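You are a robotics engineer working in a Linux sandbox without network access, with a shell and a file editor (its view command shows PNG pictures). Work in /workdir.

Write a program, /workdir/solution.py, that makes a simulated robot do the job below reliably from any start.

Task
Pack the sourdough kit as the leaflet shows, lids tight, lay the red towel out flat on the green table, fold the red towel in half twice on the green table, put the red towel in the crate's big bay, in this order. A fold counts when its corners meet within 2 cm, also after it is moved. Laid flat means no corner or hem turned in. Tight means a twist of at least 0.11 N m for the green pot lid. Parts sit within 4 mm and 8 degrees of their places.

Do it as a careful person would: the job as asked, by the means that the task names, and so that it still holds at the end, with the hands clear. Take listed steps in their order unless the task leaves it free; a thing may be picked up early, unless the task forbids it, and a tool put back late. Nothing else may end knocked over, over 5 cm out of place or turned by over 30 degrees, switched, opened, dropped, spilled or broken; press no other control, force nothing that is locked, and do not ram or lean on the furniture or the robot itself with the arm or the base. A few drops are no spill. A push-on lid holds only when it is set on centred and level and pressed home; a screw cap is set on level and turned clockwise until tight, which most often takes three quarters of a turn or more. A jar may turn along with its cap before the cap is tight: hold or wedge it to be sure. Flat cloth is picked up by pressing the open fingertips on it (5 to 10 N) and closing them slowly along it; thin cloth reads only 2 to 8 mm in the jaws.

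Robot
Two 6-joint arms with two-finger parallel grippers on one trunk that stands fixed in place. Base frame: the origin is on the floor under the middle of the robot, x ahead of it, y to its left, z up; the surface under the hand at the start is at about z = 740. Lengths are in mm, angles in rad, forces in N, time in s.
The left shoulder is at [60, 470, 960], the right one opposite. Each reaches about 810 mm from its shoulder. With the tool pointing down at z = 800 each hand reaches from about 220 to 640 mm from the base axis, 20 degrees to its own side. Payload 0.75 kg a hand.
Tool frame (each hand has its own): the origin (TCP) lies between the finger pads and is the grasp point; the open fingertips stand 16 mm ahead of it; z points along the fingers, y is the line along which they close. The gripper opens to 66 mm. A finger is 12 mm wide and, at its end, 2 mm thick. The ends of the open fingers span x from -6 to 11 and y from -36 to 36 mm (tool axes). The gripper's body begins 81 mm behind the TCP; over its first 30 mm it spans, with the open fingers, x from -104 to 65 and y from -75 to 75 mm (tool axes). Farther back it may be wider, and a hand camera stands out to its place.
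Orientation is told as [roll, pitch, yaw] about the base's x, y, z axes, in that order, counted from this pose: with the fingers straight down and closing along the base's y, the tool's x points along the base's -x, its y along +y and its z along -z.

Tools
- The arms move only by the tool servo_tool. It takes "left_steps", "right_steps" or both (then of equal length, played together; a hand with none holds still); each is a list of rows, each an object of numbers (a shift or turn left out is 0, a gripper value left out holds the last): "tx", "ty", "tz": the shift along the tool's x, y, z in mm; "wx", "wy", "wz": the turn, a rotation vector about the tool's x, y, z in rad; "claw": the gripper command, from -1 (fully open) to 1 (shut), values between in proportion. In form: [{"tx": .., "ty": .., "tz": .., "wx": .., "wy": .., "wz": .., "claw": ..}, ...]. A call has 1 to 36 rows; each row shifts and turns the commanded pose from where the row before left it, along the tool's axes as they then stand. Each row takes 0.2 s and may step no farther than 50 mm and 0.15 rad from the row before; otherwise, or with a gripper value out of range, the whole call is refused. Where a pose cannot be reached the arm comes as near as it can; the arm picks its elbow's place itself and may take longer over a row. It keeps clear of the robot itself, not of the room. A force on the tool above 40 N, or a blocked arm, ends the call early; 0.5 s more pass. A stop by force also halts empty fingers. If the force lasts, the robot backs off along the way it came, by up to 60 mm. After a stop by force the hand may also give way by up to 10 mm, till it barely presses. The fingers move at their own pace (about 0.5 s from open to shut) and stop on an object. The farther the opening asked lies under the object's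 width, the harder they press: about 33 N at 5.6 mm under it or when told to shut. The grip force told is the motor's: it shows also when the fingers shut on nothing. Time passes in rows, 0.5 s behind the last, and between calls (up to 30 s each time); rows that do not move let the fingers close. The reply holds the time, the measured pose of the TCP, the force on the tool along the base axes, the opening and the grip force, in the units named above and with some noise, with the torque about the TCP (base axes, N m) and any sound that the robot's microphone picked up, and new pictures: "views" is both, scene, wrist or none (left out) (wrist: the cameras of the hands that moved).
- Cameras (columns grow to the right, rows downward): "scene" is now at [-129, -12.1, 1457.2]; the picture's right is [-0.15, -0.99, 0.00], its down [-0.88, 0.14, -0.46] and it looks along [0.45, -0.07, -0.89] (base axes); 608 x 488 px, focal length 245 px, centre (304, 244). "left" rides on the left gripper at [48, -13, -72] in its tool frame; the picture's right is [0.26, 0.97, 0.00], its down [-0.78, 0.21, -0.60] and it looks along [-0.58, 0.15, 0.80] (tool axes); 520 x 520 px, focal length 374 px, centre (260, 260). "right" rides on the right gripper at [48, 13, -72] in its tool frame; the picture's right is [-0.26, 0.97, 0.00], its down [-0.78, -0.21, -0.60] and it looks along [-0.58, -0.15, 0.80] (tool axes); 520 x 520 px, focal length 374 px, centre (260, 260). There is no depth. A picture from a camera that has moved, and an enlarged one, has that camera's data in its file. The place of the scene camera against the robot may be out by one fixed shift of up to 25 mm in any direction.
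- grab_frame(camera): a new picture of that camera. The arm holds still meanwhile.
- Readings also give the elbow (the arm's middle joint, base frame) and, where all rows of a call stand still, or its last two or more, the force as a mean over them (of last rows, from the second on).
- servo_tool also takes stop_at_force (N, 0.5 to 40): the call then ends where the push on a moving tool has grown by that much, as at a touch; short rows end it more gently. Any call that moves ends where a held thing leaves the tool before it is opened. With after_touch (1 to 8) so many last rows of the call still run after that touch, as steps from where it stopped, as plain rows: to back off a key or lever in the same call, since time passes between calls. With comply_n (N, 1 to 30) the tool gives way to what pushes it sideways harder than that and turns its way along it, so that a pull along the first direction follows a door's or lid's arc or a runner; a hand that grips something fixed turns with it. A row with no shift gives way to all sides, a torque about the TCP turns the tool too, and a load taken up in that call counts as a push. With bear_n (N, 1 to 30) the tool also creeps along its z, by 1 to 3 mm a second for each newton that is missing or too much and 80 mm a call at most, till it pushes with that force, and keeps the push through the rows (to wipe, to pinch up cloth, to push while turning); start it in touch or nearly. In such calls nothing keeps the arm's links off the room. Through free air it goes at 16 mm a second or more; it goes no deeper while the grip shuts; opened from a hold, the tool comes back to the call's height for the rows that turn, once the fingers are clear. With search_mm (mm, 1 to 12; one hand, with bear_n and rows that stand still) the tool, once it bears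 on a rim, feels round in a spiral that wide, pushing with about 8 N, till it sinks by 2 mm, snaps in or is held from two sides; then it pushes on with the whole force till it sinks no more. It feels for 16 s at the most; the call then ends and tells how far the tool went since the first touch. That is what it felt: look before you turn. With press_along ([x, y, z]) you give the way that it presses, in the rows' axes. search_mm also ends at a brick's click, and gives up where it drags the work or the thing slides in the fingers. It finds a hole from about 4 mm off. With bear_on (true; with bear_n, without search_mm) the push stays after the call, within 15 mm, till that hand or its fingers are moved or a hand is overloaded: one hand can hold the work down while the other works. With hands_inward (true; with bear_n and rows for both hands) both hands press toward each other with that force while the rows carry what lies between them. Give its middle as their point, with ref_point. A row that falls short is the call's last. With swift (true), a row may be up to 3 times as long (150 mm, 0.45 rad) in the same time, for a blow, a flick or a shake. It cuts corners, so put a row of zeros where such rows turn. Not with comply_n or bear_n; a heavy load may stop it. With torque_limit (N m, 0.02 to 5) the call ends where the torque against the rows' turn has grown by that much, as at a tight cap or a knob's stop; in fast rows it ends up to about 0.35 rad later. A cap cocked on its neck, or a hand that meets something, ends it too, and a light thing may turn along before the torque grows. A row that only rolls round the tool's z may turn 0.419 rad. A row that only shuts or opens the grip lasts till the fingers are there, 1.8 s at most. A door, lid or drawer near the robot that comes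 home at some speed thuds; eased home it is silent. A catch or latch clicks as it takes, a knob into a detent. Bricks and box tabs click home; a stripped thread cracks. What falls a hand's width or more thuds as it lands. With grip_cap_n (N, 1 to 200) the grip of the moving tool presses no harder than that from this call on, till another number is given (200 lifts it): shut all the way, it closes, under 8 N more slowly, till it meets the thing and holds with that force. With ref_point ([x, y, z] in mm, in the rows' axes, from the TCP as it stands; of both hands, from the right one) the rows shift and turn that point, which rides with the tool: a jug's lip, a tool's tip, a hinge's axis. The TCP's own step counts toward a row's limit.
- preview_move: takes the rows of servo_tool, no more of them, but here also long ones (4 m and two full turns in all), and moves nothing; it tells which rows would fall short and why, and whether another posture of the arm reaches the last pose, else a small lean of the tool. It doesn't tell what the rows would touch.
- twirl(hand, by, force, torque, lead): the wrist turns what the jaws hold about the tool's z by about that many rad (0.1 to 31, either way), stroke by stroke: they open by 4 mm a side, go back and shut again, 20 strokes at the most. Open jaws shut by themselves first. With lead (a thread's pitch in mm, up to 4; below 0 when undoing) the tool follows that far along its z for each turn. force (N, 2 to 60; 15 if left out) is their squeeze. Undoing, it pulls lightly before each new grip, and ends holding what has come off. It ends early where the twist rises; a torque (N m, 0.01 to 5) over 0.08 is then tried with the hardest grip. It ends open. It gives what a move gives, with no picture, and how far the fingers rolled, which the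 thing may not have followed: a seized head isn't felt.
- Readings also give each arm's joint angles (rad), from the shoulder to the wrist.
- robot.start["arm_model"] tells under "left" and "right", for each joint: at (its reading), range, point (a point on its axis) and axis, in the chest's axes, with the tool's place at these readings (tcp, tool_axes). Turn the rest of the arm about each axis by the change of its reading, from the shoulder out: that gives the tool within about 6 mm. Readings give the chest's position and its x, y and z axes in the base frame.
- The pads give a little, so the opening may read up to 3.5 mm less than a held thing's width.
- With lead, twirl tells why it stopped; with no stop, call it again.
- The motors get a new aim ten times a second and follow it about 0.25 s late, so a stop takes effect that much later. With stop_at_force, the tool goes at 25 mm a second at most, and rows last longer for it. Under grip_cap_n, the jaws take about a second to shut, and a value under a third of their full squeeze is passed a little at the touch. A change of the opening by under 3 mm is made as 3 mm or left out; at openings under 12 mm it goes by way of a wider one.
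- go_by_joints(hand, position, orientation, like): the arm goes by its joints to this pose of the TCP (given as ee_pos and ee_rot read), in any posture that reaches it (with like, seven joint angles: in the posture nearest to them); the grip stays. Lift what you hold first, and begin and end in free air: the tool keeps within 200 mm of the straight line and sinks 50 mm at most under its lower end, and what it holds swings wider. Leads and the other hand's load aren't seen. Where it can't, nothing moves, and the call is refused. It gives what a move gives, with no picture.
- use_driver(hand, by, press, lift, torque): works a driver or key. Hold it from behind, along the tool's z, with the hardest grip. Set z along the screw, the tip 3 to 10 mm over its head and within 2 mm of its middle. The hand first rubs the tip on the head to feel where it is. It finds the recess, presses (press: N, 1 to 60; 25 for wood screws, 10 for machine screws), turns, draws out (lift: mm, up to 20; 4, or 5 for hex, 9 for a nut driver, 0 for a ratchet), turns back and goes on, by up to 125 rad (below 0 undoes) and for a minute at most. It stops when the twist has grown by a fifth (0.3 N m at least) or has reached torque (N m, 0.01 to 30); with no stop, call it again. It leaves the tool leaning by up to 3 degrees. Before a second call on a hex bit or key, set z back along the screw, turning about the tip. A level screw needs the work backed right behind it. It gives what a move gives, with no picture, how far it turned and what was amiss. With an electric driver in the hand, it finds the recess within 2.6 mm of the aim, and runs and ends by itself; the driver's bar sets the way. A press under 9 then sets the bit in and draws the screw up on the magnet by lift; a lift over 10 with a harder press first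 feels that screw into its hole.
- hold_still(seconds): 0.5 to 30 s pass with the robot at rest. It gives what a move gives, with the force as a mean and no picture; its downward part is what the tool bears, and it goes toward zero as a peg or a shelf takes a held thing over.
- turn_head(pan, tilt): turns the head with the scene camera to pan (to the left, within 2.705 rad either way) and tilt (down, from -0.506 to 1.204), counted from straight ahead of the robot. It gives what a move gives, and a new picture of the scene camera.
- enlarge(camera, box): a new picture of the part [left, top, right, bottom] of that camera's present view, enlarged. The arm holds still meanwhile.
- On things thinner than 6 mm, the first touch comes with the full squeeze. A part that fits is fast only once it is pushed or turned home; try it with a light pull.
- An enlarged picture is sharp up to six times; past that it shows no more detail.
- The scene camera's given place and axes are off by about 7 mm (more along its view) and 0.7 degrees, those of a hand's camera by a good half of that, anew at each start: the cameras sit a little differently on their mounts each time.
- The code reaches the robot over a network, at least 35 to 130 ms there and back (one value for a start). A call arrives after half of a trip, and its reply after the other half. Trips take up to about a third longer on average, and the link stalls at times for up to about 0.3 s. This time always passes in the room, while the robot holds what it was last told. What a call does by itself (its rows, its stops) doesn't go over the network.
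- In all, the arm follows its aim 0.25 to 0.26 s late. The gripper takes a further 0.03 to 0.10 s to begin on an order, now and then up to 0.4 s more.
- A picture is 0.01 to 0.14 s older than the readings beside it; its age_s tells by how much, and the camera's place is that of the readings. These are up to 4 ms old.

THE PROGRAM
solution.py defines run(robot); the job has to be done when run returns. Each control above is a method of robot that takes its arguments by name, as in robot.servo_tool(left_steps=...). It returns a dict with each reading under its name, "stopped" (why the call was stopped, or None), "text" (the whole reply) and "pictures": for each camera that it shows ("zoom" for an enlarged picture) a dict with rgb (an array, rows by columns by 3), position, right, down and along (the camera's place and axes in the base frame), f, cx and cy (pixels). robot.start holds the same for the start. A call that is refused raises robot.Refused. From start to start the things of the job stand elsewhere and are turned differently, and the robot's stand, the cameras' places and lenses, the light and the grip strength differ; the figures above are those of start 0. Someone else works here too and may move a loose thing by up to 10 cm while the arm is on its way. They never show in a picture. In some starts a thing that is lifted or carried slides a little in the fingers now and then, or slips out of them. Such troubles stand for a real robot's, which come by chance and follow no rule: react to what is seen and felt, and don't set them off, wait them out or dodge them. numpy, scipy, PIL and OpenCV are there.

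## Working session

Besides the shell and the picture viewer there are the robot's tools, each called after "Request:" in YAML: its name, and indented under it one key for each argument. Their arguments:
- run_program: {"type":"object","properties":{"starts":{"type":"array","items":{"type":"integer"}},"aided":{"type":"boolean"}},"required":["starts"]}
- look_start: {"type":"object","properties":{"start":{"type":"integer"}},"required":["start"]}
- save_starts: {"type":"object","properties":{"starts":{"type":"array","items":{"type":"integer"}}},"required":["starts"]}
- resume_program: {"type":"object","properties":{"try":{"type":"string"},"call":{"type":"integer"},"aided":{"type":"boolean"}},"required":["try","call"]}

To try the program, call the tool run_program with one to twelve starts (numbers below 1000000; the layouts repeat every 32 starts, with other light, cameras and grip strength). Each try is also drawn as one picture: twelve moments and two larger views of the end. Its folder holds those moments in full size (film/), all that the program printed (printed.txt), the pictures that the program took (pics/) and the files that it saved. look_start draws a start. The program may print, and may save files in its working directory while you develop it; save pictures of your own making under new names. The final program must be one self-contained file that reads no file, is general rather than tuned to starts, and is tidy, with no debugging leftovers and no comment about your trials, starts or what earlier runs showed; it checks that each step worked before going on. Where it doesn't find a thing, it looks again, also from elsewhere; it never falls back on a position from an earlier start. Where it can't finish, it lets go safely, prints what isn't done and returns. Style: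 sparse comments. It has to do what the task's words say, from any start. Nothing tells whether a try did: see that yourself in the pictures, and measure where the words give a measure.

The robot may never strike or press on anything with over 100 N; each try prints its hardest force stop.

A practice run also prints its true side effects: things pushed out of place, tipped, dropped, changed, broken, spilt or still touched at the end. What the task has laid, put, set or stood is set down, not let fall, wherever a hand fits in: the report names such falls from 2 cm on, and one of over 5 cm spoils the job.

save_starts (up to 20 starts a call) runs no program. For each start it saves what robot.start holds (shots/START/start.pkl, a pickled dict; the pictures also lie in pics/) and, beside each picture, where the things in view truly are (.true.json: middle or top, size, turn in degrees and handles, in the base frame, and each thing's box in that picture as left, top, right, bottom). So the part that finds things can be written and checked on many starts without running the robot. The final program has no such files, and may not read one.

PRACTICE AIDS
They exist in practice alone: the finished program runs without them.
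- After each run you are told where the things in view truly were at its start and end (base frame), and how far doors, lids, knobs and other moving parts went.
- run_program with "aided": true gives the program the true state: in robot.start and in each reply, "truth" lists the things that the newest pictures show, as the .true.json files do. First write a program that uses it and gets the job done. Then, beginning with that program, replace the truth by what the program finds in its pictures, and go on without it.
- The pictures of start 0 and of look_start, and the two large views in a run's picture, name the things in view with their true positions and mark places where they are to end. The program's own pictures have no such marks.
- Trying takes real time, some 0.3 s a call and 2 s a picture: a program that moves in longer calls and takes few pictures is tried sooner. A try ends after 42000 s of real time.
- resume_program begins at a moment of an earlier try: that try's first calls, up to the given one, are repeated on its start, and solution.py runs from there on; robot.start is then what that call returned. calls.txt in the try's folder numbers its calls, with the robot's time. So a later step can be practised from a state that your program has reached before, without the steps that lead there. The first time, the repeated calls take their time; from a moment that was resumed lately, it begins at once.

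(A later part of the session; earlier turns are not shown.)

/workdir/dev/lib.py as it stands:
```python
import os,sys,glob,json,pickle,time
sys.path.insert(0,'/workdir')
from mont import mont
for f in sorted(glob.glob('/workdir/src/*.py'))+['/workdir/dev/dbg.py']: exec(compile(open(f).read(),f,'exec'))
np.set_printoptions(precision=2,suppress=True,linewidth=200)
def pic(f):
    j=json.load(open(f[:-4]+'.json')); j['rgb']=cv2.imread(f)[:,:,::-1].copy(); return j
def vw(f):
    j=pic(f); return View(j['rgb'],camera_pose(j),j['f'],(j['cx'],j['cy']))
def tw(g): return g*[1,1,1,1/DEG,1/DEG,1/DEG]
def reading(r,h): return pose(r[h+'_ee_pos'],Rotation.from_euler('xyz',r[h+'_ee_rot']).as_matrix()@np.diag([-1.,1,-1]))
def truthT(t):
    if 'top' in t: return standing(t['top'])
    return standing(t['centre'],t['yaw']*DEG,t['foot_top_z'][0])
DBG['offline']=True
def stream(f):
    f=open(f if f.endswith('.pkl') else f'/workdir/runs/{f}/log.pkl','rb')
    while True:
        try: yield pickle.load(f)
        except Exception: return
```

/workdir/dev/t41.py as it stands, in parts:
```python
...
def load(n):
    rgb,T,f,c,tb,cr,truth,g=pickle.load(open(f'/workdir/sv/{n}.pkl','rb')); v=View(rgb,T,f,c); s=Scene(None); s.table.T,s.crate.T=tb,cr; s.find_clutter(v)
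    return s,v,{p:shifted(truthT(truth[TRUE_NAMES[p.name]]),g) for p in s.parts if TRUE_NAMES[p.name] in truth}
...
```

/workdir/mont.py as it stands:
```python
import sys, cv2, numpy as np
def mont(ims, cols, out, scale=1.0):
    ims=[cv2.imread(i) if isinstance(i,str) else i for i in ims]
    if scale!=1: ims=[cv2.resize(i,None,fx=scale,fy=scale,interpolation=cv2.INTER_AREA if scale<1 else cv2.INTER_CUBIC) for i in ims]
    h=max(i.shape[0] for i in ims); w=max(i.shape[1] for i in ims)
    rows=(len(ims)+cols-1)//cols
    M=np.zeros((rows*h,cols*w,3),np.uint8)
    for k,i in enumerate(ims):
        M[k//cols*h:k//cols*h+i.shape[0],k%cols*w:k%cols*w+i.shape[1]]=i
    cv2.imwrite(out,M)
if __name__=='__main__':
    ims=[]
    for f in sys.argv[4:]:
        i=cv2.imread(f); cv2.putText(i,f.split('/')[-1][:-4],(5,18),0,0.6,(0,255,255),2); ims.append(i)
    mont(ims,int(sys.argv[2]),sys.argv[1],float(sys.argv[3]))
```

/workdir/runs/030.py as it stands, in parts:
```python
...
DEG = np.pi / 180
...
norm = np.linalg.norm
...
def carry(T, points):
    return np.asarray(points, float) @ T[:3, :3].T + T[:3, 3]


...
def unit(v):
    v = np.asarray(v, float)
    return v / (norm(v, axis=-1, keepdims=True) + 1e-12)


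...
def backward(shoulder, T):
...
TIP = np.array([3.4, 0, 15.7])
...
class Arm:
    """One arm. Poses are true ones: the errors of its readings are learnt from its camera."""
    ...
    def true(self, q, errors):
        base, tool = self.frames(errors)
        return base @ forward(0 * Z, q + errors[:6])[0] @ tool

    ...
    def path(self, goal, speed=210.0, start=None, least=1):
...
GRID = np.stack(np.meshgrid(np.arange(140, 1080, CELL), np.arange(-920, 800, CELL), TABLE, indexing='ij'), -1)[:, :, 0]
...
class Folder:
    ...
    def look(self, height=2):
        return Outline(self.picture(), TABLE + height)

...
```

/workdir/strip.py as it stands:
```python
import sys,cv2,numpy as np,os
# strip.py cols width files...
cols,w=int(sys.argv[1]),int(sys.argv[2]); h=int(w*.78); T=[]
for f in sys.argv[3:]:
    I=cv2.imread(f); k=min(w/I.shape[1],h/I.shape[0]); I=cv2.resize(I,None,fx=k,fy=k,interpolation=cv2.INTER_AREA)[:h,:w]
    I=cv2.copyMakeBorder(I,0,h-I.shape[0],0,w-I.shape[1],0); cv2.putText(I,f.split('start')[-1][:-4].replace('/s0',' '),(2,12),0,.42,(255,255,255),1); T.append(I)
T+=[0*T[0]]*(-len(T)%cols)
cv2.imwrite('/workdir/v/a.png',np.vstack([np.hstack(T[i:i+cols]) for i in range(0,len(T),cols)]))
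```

View /workdir/v/a.png

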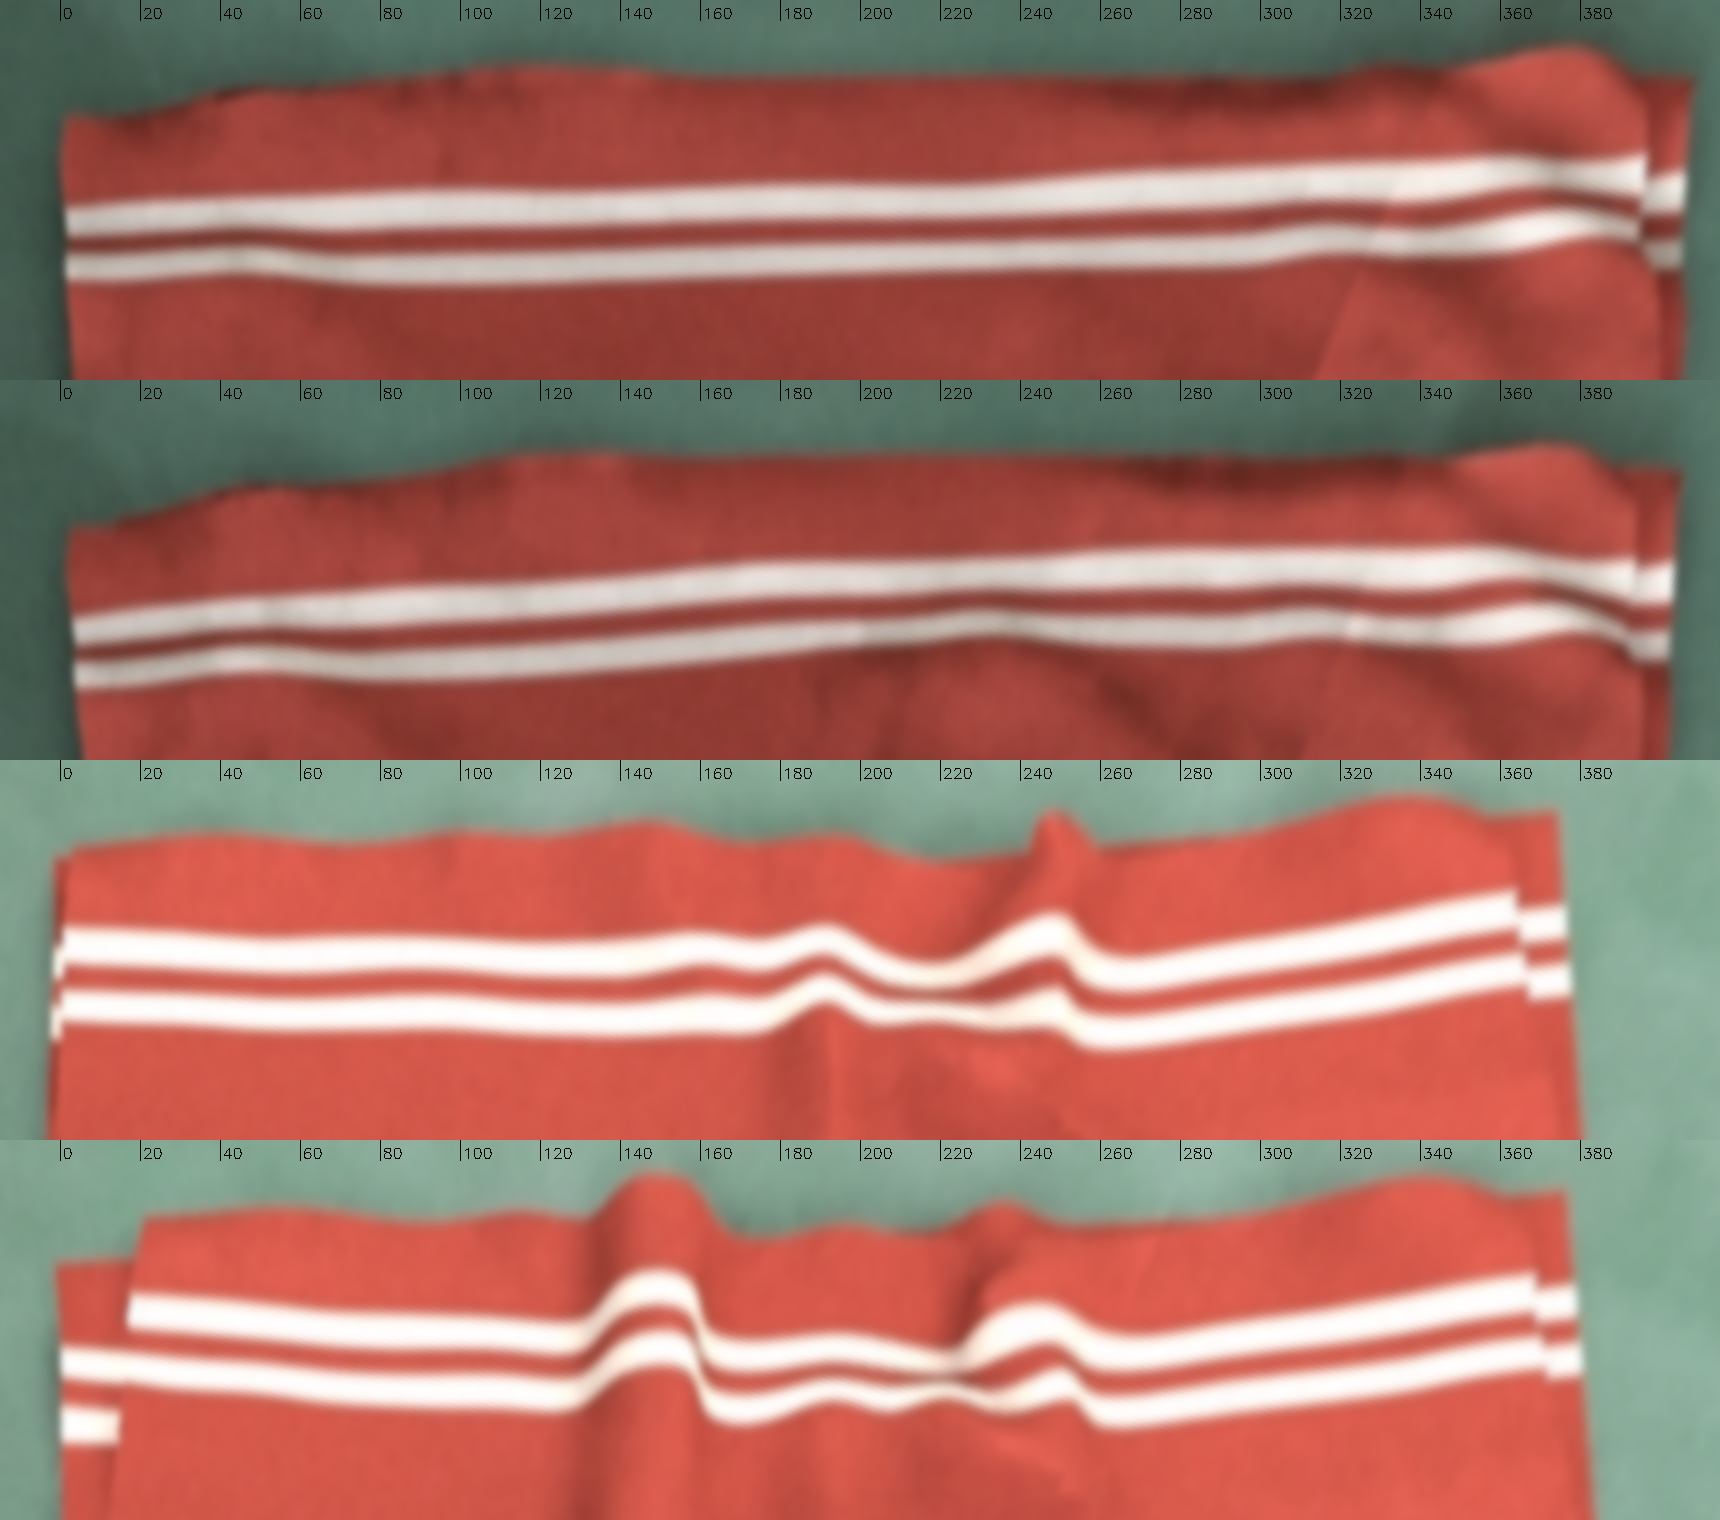

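```bash
cd /workdir && python3 - <<'E'
exec(open('dev/lib.py').read())
for d,ns in (('028_start11',(1363,1366,1367,1368,1369,1370,1371)),('030_start10',(63,64,65,66,67,68,109,110)),('028_start19',(350,351,352,530,531,532)),('028_start10',(541,542,543))):
    L=list(stream(d))
    for n in ns:
        nm,k,r,_=L[n-1]
        if 'left_ft_force' in r: print(d,n,r['left_ee_pos'],r['left_ee_rot'],r['left_ft_force'],r['left_ft_torque'],r['left_grip_width'],'|',r['right_ft_force'],r['right_ft_torque'],[a for a in r if 'reach' in a or 'clear' in a or 'touch' in a])
st=pickle.load(open(sorted(glob.glob('runs/028_start11/ck*'))[-1],'rb')); g=GRID[st['leaflet']>0]; print(g.min(0),g.max(0))
E
python3 strip.py 3 640 runs/028_start11/s1354_laid.jpg runs/028_start11/s1361_look.jpg runs/030_start10/s0119_laid.jpg
```

```text
028_start11 1363 [554.2, 174.2, 830.1] [0.083, -0.202, -2.703] [-2.2, 0.4, 2.2] [0.13, 0.09, 0.04] 49.5 | [-2.0, -3.6, 0.9] [-0.13, 0.02, 0.01] []
028_start11 1366 [528.0, 154.9, 792.6] [0.038, -0.237, -2.691] [1.3, -0.7, 2.8] [0.08, -0.05, -0.07] 49.5 | [-5.1, -10.7, 2.6] [-0.04, -0.05, -0.04] []
028_start11 1367 [525.0, 156.5, 759.6] [0.033, -0.242, -2.695] [-8.3, 5.7, 14.8] [0.36, 0.14, 0.0] 49.8 | [-1.5, -0.7, 11.2] [-0.12, 0.13, 0.02] []
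028_start11 1368 [525.8, 155.6, 758.1] [0.037, -0.244, -2.695] [3.8, -0.7, 13.1] [0.02, 0.14, 0.06] 0.0 | [1.2, 3.6, 10.1] [-0.09, 0.09, 0.01] []
028_start11 1369 [525.6, 156.4, 766.9] [0.033, -0.242, -2.696] [10.0, -5.2, -3.6] [-0.09, -0.07, -0.05] 0.0 | [5.2, 11.7, -3.9] [0.06, -0.07, 0.01] []
028_start11 1370 [523.5, 158.8, 758.3] [0.026, -0.239, -2.684] [1.2, -0.3, 8.7] [0.0, -0.09, 0.05] 0.0 | [-5.9, -10.9, 8.6] [0.03, -0.07, 0.01] []
028_start11 1371 [524.0, 157.5, 760.2] [0.031, -0.241, -2.684] [6.0, -3.4, 2.6] [0.12, 0.03, 0.01] 50.2 | [1.6, 2.1, 0.8] [-0.02, 0.04, 0.01] []
030_start10 63 [501.9, 151.1, 792.1] [-0.011, -0.298, -2.674] [10.0, -5.3, -3.2] [0.04, -0.01, -0.08] 50.5 | [-4.8, -12.8, 0.8] [0.09, -0.05, -0.01] []
030_start10 64 [499.9, 151.8, 756.1] [-0.01, -0.304, -2.679] [5.0, -1.6, 11.9] [0.25, 0.12, 0.04] 50.5 | [-4.3, -9.5, 12.5] [-0.16, 0.04, 0.0] []
030_start10 65 [498.7, 149.4, 756.2] [-0.011, -0.311, -2.677] [6.9, -3.0, 11.8] [0.01, 0.2, -0.06] 3.0 | [-1.3, -3.8, 9.5] [0.1, 0.04, 0.07] []
030_start10 66 [498.6, 149.2, 766.8] [-0.012, -0.305, -2.684] [12.0, -7.2, -4.0] [-0.07, 0.01, -0.03] 3.0 | [5.0, 12.7, -5.3] [-0.01, 0.03, -0.01] []
030_start10 67 [496.3, 151.3, 756.7] [-0.014, -0.302, -2.676] [-1.7, 1.6, 8.2] [0.02, 0.07, 0.07] 3.0 | [-1.5, -2.2, 8.2] [-0.11, 0.01, 0.03] []
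030_start10 68 [496.7, 150.0, 756.4] [-0.009, -0.306, -2.677] [-7.4, 3.1, 7.4] [0.07, -0.07, 0.01] 49.2 | [3.6, 8.1, -1.2] [-0.11, 0.03, -0.04] []
030_start10 109 [496.4, 149.5, 755.7] [-0.011, -0.31, -2.64] [-9.2, 6.6, 12.4] [0.0, -0.04, 0.06] 49.5 | [-2.6, -4.6, 12.2] [-0.1, 0.07, 0.02] []
030_start10 110 [496.8, 146.5, 755.9] [-0.003, -0.311, -2.644] [5.7, -3.5, 11.7] [0.14, 0.13, 0.03] 6.8 | [-1.7, -4.6, 11.2] [0.08, -0.08, 0.07] []
028_start19 350 [525.2, 149.5, 792.6] [0.075, -0.26, -2.707] [4.1, -1.1, 1.5] [0.01, 0.02, -0.11] 49.6 | [-7.1, -12.0, 2.0] [0.04, -0.07, -0.04] []
028_start19 351 [525.0, 149.9, 759.9] [0.075, -0.257, -2.705] [9.0, -3.9, 12.4] [0.51, 0.27, 0.01] 49.8 | [-5.0, -9.8, 11.5] [0.08, -0.06, 0.06] []
028_start19 352 [524.2, 149.3, 759.1] [0.073, -0.26, -2.708] [7.7, -3.3, 13.0] [0.19, 0.09, 0.06] 2.2 | [-3.9, -8.5, 11.4] [0.08, 0.01, 0.11] []
028_start19 530 [523.7, 160.1, 791.3] [0.042, -0.269, -2.616] [2.5, -0.2, 1.4] [0.02, 0.05, -0.1] 50.2 | [-8.6, -12.0, 1.8] [0.08, -0.07, -0.04] []
028_start19 531 [523.8, 160.7, 759.2] [0.04, -0.27, -2.618] [-1.9, 2.9, 12.9] [0.21, 0.08, 0.04] 50.2 | [-4.5, -8.5, 12.6] [0.03, -0.02, 0.17] []
028_start19 532 [523.5, 158.5, 758.7] [0.044, -0.272, -2.62] [7.9, -3.7, 13.6] [0.06, 0.17, 0.03] 7.8 | [0.5, 0.6, 10.1] [-0.14, 0.05, 0.01] []
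028_start10 541 [502.6, 137.3, 792.9] [-0.012, -0.26, -2.782] [-5.1, 3.8, 2.0] [-0.1, -0.03, -0.02] 50.2 | [-5.2, -12.3, 1.1] [0.11, -0.02, -0.03] []
028_start10 542 [502.5, 136.8, 756.3] [-0.014, -0.262, -2.793] [-3.8, 3.1, 8.8] [0.2, 0.09, 0.01] 50.2 | [-3.7, -7.4, 11.6] [-0.21, 0.02, 0.0] []
028_start10 543 [502.7, 135.2, 756.2] [-0.01, -0.264, -2.794] [8.1, -3.6, 10.3] [0.07, 0.07, -0.1] 8.0 | [0.4, -0.3, 10.2] [-0.02, -0.04, -0.06] []
[640. 136. 740.] [1076.  620.  740.]
```

View /workdir/v/a.png

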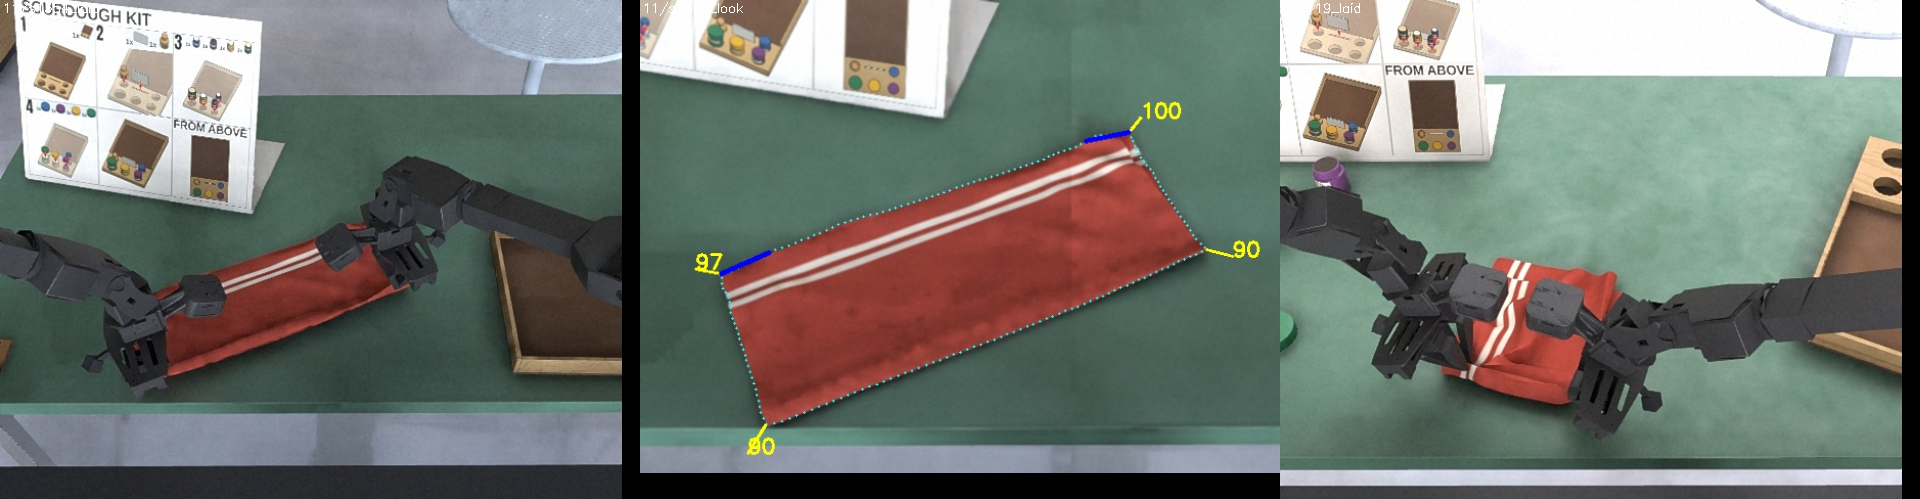

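```bash
cd /workdir && cat > dev/t56.py <<'E'
exec(open('dev/lib.py').read())
import re
A=[]
for d in sorted(glob.glob('runs/028_start*')+glob.glob('runs/03*_start*')):
    ck=sorted(glob.glob(d+'/ck_*.pkl')) or ['runs/021_start10/ck_0172_flat.pkl']
    st=pickle.load(open(ck[0],'rb')); arms={}
    for a in st['arms']: x=Arm.__new__(Arm); vars(x).update(a); arms[a['side']]=x
    L=list(stream(d[5:])); S=[]
    for l in open(d+'/out.txt'):
        if ' pinch ' not in l: continue
        n=int(l.split()[0]); h=l.split(' pinch ')[1].split()[0]; v=[float(x) for x in re.findall(r'-?\d+\.?\d*',l.split(' pinch ')[1])]
        r=L[n-2][2]
        if r.get(h+'_grip_width',0)<40: continue
        a=arms[h]; T=a.true(backward(a.shoulder,reading(r,h)),a.errors); ax=unit(np.cross(T[:3,1],Z))
        row=(h=='left',v[3],T[2,1]/DEG,np.dot(r[h+'_ft_torque'],ax),r[h+'_ft_force'][2],np.dot(r[h+'_ft_force'],T[:3,1]),carry(T,TIP)[2]-740-5.6*np.sin(v[3]*DEG),v[7])
        if row[6]<3.5: S.append(row)
        if v[3]>12 and d[5:] in('030_start10','028_start11','028_start19'): print('   ',d[5:],n,h,np.round(row[1:],2))
    S=np.array(S,float)
    for s in (1,0):
        B=S[(S[:,0]==s)&(S[:,1]<10)] if len(S) else []
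        if len(B): print(d[5:],s,len(B),'roll %.2f sd %.2f tq %.2f sd %.2f F %.0f'%(B[:,2].mean(),B[:,2].std(),B[:,3].mean(),B[:,3].std(),B[:,4].mean())); A.append(B-B.mean(0))
A=np.vstack(A); print(np.corrcoef(A[:,[2,3,5,6]].T), np.linalg.lstsq(A[:,[2,5]],A[:,3],rcond=None)[0])
E
python3 dev/t56.py
```

```text
028_start0 1 10 roll 0.16 sd 0.15 tq -0.08 sd 0.19 F 12
028_start0 0 6 roll -0.02 sd 0.20 tq 0.06 sd 0.11 F 13
028_start1 1 20 roll -0.09 sd 0.23 tq -0.15 sd 0.27 F 13
028_start1 0 17 roll 0.12 sd 0.25 tq -0.01 sd 0.23 F 11
028_start10 1 16 roll -0.01 sd 0.40 tq 0.05 sd 0.19 F 10
028_start10 0 15 roll 0.10 sd 0.25 tq -0.12 sd 0.20 F 11
    028_start11 1368 left [15.    3.69 -0.39 14.8  -7.75  3.45  0.  ]
    028_start11 1368 right [29.   -0.06 -0.05 11.2   0.01  1.64  8.  ]
    028_start11 1382 left [15.    3.34 -0.42 12.5  -2.21  3.58  0.  ]
    028_start11 1382 right [29.    0.03 -0.19 10.7  -3.63  1.65  7.  ]
028_start11 1 11 roll -0.07 sd 0.26 tq 0.16 sd 0.17 F 11
028_start11 0 10 roll 0.15 sd 0.29 tq -0.07 sd 0.29 F 13
028_start13 1 17 roll -0.02 sd 0.32 tq 0.07 sd 0.18 F 13
028_start13 0 18 roll 0.05 sd 0.26 tq -0.17 sd 0.25 F 13
028_start14 1 17 roll 0.12 sd 0.33 tq 0.06 sd 0.19 F 11
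028_start14 0 17 roll -0.10 sd 0.29 tq 0.06 sd 0.22 F 11
    028_start19 88 right [14.   -0.07 -0.08 13.6  -0.13  2.14  2.7 ]
    028_start19 158 left [14.   -0.11  0.06 27.9  -5.25  2.21  4.  ]
    028_start19 245 right [24.   -0.1  -0.09 12.4   1.63  2.07  3.5 ]
    028_start19 352 left [16.    1.88 -0.58 12.4   7.76  3.19  2.2 ]
    028_start19 352 right [29.   -0.11  0.05 11.5  -6.75  2.59  7.4 ]
    028_start19 532 left [17.   -0.15 -0.22 12.9  -3.49  2.58  7.8 ]
    028_start19 532 right [29.   -0.07  0.02 12.6  -5.15  2.67  7.2 ]
    028_start19 579 left [17.    0.17  0.31 16.8  -2.42  3.36  4.5 ]
    028_start19 579 right [29.   -0.49 -0.42 12.4   1.25  2.83  6.2 ]
028_start19 1 10 roll 0.04 sd 0.21 tq 0.04 sd 0.23 F 12
028_start19 0 10 roll 0.01 sd 0.20 tq -0.04 sd 0.15 F 11
028_start20 1 3 roll -0.16 sd 0.14 tq 0.04 sd 0.02 F 12
028_start20 0 5 roll 0.05 sd 0.16 tq -0.18 sd 0.17 F 12
028_start24 1 10 roll -0.00 sd 0.19 tq -0.17 sd 0.11 F 13
028_start24 0 5 roll 0.09 sd 0.04 tq -0.01 sd 0.12 F 12
028_start25 1 11 roll 0.07 sd 0.25 tq -0.04 sd 0.21 F 12
028_start25 0 11 roll -0.02 sd 0.26 tq -0.15 sd 0.17 F 10
028_start31 1 6 roll -0.01 sd 0.14 tq -0.23 sd 0.09 F 13
028_start31 0 4 roll 0.07 sd 0.17 tq 0.05 sd 0.12 F 13
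028_start5 1 14 roll 0.11 sd 0.28 tq 0.12 sd 0.28 F 13
028_start5 0 17 roll 0.02 sd 0.29 tq 0.11 sd 0.23 F 12
    030_start10 65 left [20.    0.17 -0.28 11.9   3.63  1.5   3.  ]
    030_start10 65 right [32.   -0.17 -0.13 12.5  -6.77  0.88  5.5 ]
    030_start10 79 left [20.    0.02 -0.07 10.5  -6.56  1.48  3.8 ]
    030_start10 79 right [32.   -0.17 -0.11 10.9  -3.7   0.74  3.2 ]
    030_start10 110 left [ 20.     0.03   0.02  12.4  -10.12   1.16   6.8 ]
    030_start10 110 right [32.   -0.3  -0.06 12.2  -2.93  0.37  5.  ]
    030_start10 210 left [19.    4.76 -0.4  14.3   0.07  1.54  8.5 ]
    030_start10 210 right [34.   -5.05  0.43 17.7  -2.1   0.97  6.2 ]
030_start10 1 1 roll -0.05 sd 0.00 tq -0.09 sd 0.00 F 9
030_start10 0 1 roll 0.04 sd 0.00 tq -0.03 sd 0.00 F 10
[[ 1.    0.29  0.48  0.09]
 [ 0.29  1.   -0.07 -0.01]
 [ 0.48 -0.07  1.    0.22]
 [ 0.09 -0.01  0.22  1.  ]] [ 0.34 -0.02]
```

```bash
cd /workdir && cat > dev/t57.py <<'E'
import glob,re,os,sys,numpy as np
np.set_printoptions(precision=0,suppress=True,linewidth=200)
for d in sorted(sum([glob.glob('runs/%s_start*'%p) for p in sys.argv[1:]],[])):
    f=d+'/out.txt'
    if not os.path.exists(f): continue
    last=None; look=None; order=None
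    for l in open(f):
        if ' look ' in l: look=l
        if ' pinch ' in l: pin=l
        if 'CLOTH' not in l: continue
        tag=l.split('CLOTH')[1].split('[[')[0].strip(); C=np.array(eval(l[l.index('[['):l.index(']]')+2]),float)
        if np.ptp(C,axis=0).max()>75 or (last is not None and np.abs(C-last).max()<2): continue
        last=C; a=np.radians(-15); o=C.mean(0); extra=''
        if not tag:
            Q=np.array(eval(look[look.index('[['):look.index(']]')+2]),float); v=Q[2]-Q[3]+Q[1]-Q[0]; a=np.arctan2(v[1],v[0]); o=np.r_[Q[3],0]; extra=look.split('look')[1].split('[[')[0]
        R=np.array([[np.cos(a),np.sin(a)],[-np.sin(a),np.cos(a)]]); P=(C-o)[:,:2]@R.T
        print(d[5:],l.split()[0],'%-6s'%tag,'along',P[:,0],'lat',P[:,1],'z',C[:,2]-740,'max %.0f'%np.linalg.norm(C[:,None]-C,axis=2).max(),'top',l.split(']]')[1].split()[1],extra)
E
python3 dev/t57.py '02[5-9]' '03?'
```

```text
027_start10 46 hung   along [ 10.  23. -27.  -6.] lat [-0. -2.  0.  2.] z [11. 19. 20. 13.] max 50 top 952.0 
027_start10 48 laid   along [ 11.   7. -24.   6.] lat [-2.  0.  3. -2.] z [3. 6. 1. 1.] max 35 top 771.0 
027_start10 113 hung   along [  8.  23. -35.   4.] lat [ -5.  16.   4. -15.] z [35. 39.  6.  7.] max 68 top 930.0 
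027_start10 115 laid   along [ 22.  12. -36.   3.] lat [-0.  6.  4. -9.] z [15.  9.  6.  6.] max 59 top 785.0 
027_start10 121        along [171. 160. 119. 142.] lat [-32. -17.  14. -22.] z [7. 6. 6. 6.] max 69 top 781.0  area 0.233 flaw 28.0 [186.8 193.1 207.  151.5] 
028_start10 548 hung   along [ 13.  39. -28. -24.] lat [ 11.   1. -20.   9.] z [16. 53.  2. 17.] max 87 top 955.0 
028_start10 550 laid   along [ 12. -13.  -6.   7.] lat [  9.  12. -16.  -5.] z [ 3. 24.  1.  5.] max 36 top 774.0 
028_start10 555        along [200. 175. 182. 194.] lat [  2.   5. -24. -12.] z [ 3. 23.  1.  5.] max 37 top 768.0  area 0.248 flaw 11.8 [175.  196.  174.  201.8] 
028_start10 596 hung   along [ 10.  35. -23. -22.] lat [  6.  14. -13.  -7.] z [12. 61.  6. 14.] max 84 top 954.0 
028_start10 598 laid   along [  5. -32.  13.  14.] lat [ 6.  5. -4. -7.] z [ 8. 29.  6. 12.] max 51 top 790.0 
028_start19 357 hung   along [ 34.  -7. -28.   1.] lat [ 37. -46. -24.  33.] z [20.  1.  1. 16.] max 95 top 953.0 
028_start19 537 hung   along [ 31.   2.  -6. -27.] lat [ -3. -18.  13.   8.] z [21. 19. 10. 21.] max 59 top 949.0 
028_start19 539 laid   along [ 5. -1.  4. -8.] lat [ -4. -23.  11.  16.] z [21.  3.  2.  1.] max 40 top 772.0 
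028_start19 584 hung   along [ 32.   4.  -4. -32.] lat [  5. -24.  15.   5.] z [37. 23. 10. 29.] max 64 top 938.0 
028_start19 586 laid   along [-9. 13.  4. -9.] lat [ -0. -31.  15.  16.] z [16.  9. 10.  6.] max 52 top 791.0 
030_start10 113 lifted along [ 12.   7. -20.   0.] lat [  2. -21.  17.   2.] z [55. 96. 59. 52.] max 60 top 994.0 
030_start10 117 hung   along [ 10.  18. -30.   2.] lat [ 11. -16.   0.   5.] z [13. 53. 16. 12.] max 63 top 950.0 
030_start10 119 laid   along [ 18. -23.  -5.  10.] lat [ 7. -6. -0. -1.] z [ 2. 11.  1.  2.] max 44 top 769.0 
030_start10 133        along [197. 157. 174. 188.] lat [12.  1.  6.  4.] z [1. 6. 1. 1.] max 41 top 770.0  area 0.254 flaw 24.4 [174.3 206.9 184.4 192.3] 
030_start10 215 hung   along [-4. 16. -7. -4.] lat [ 7. -8.  1.  1.] z [35. 69. 37. 36.] max 42 top 962.0 
030_start10 217 laid   along [ 21. -17. -14.  10.] lat [ 21. -14.  -1.  -5.] z [ 6. 10.  6.  6.] max 51 top 792.0 
030_start10 237        along [195. 150. 162. 177.] lat [ 9.  4. 10. -7.] z [ 6. 10.  6.  6.] max 46 top 787.0  area 0.252 flaw 9.3 [170.6 208.2 182.8 188. ] 
```

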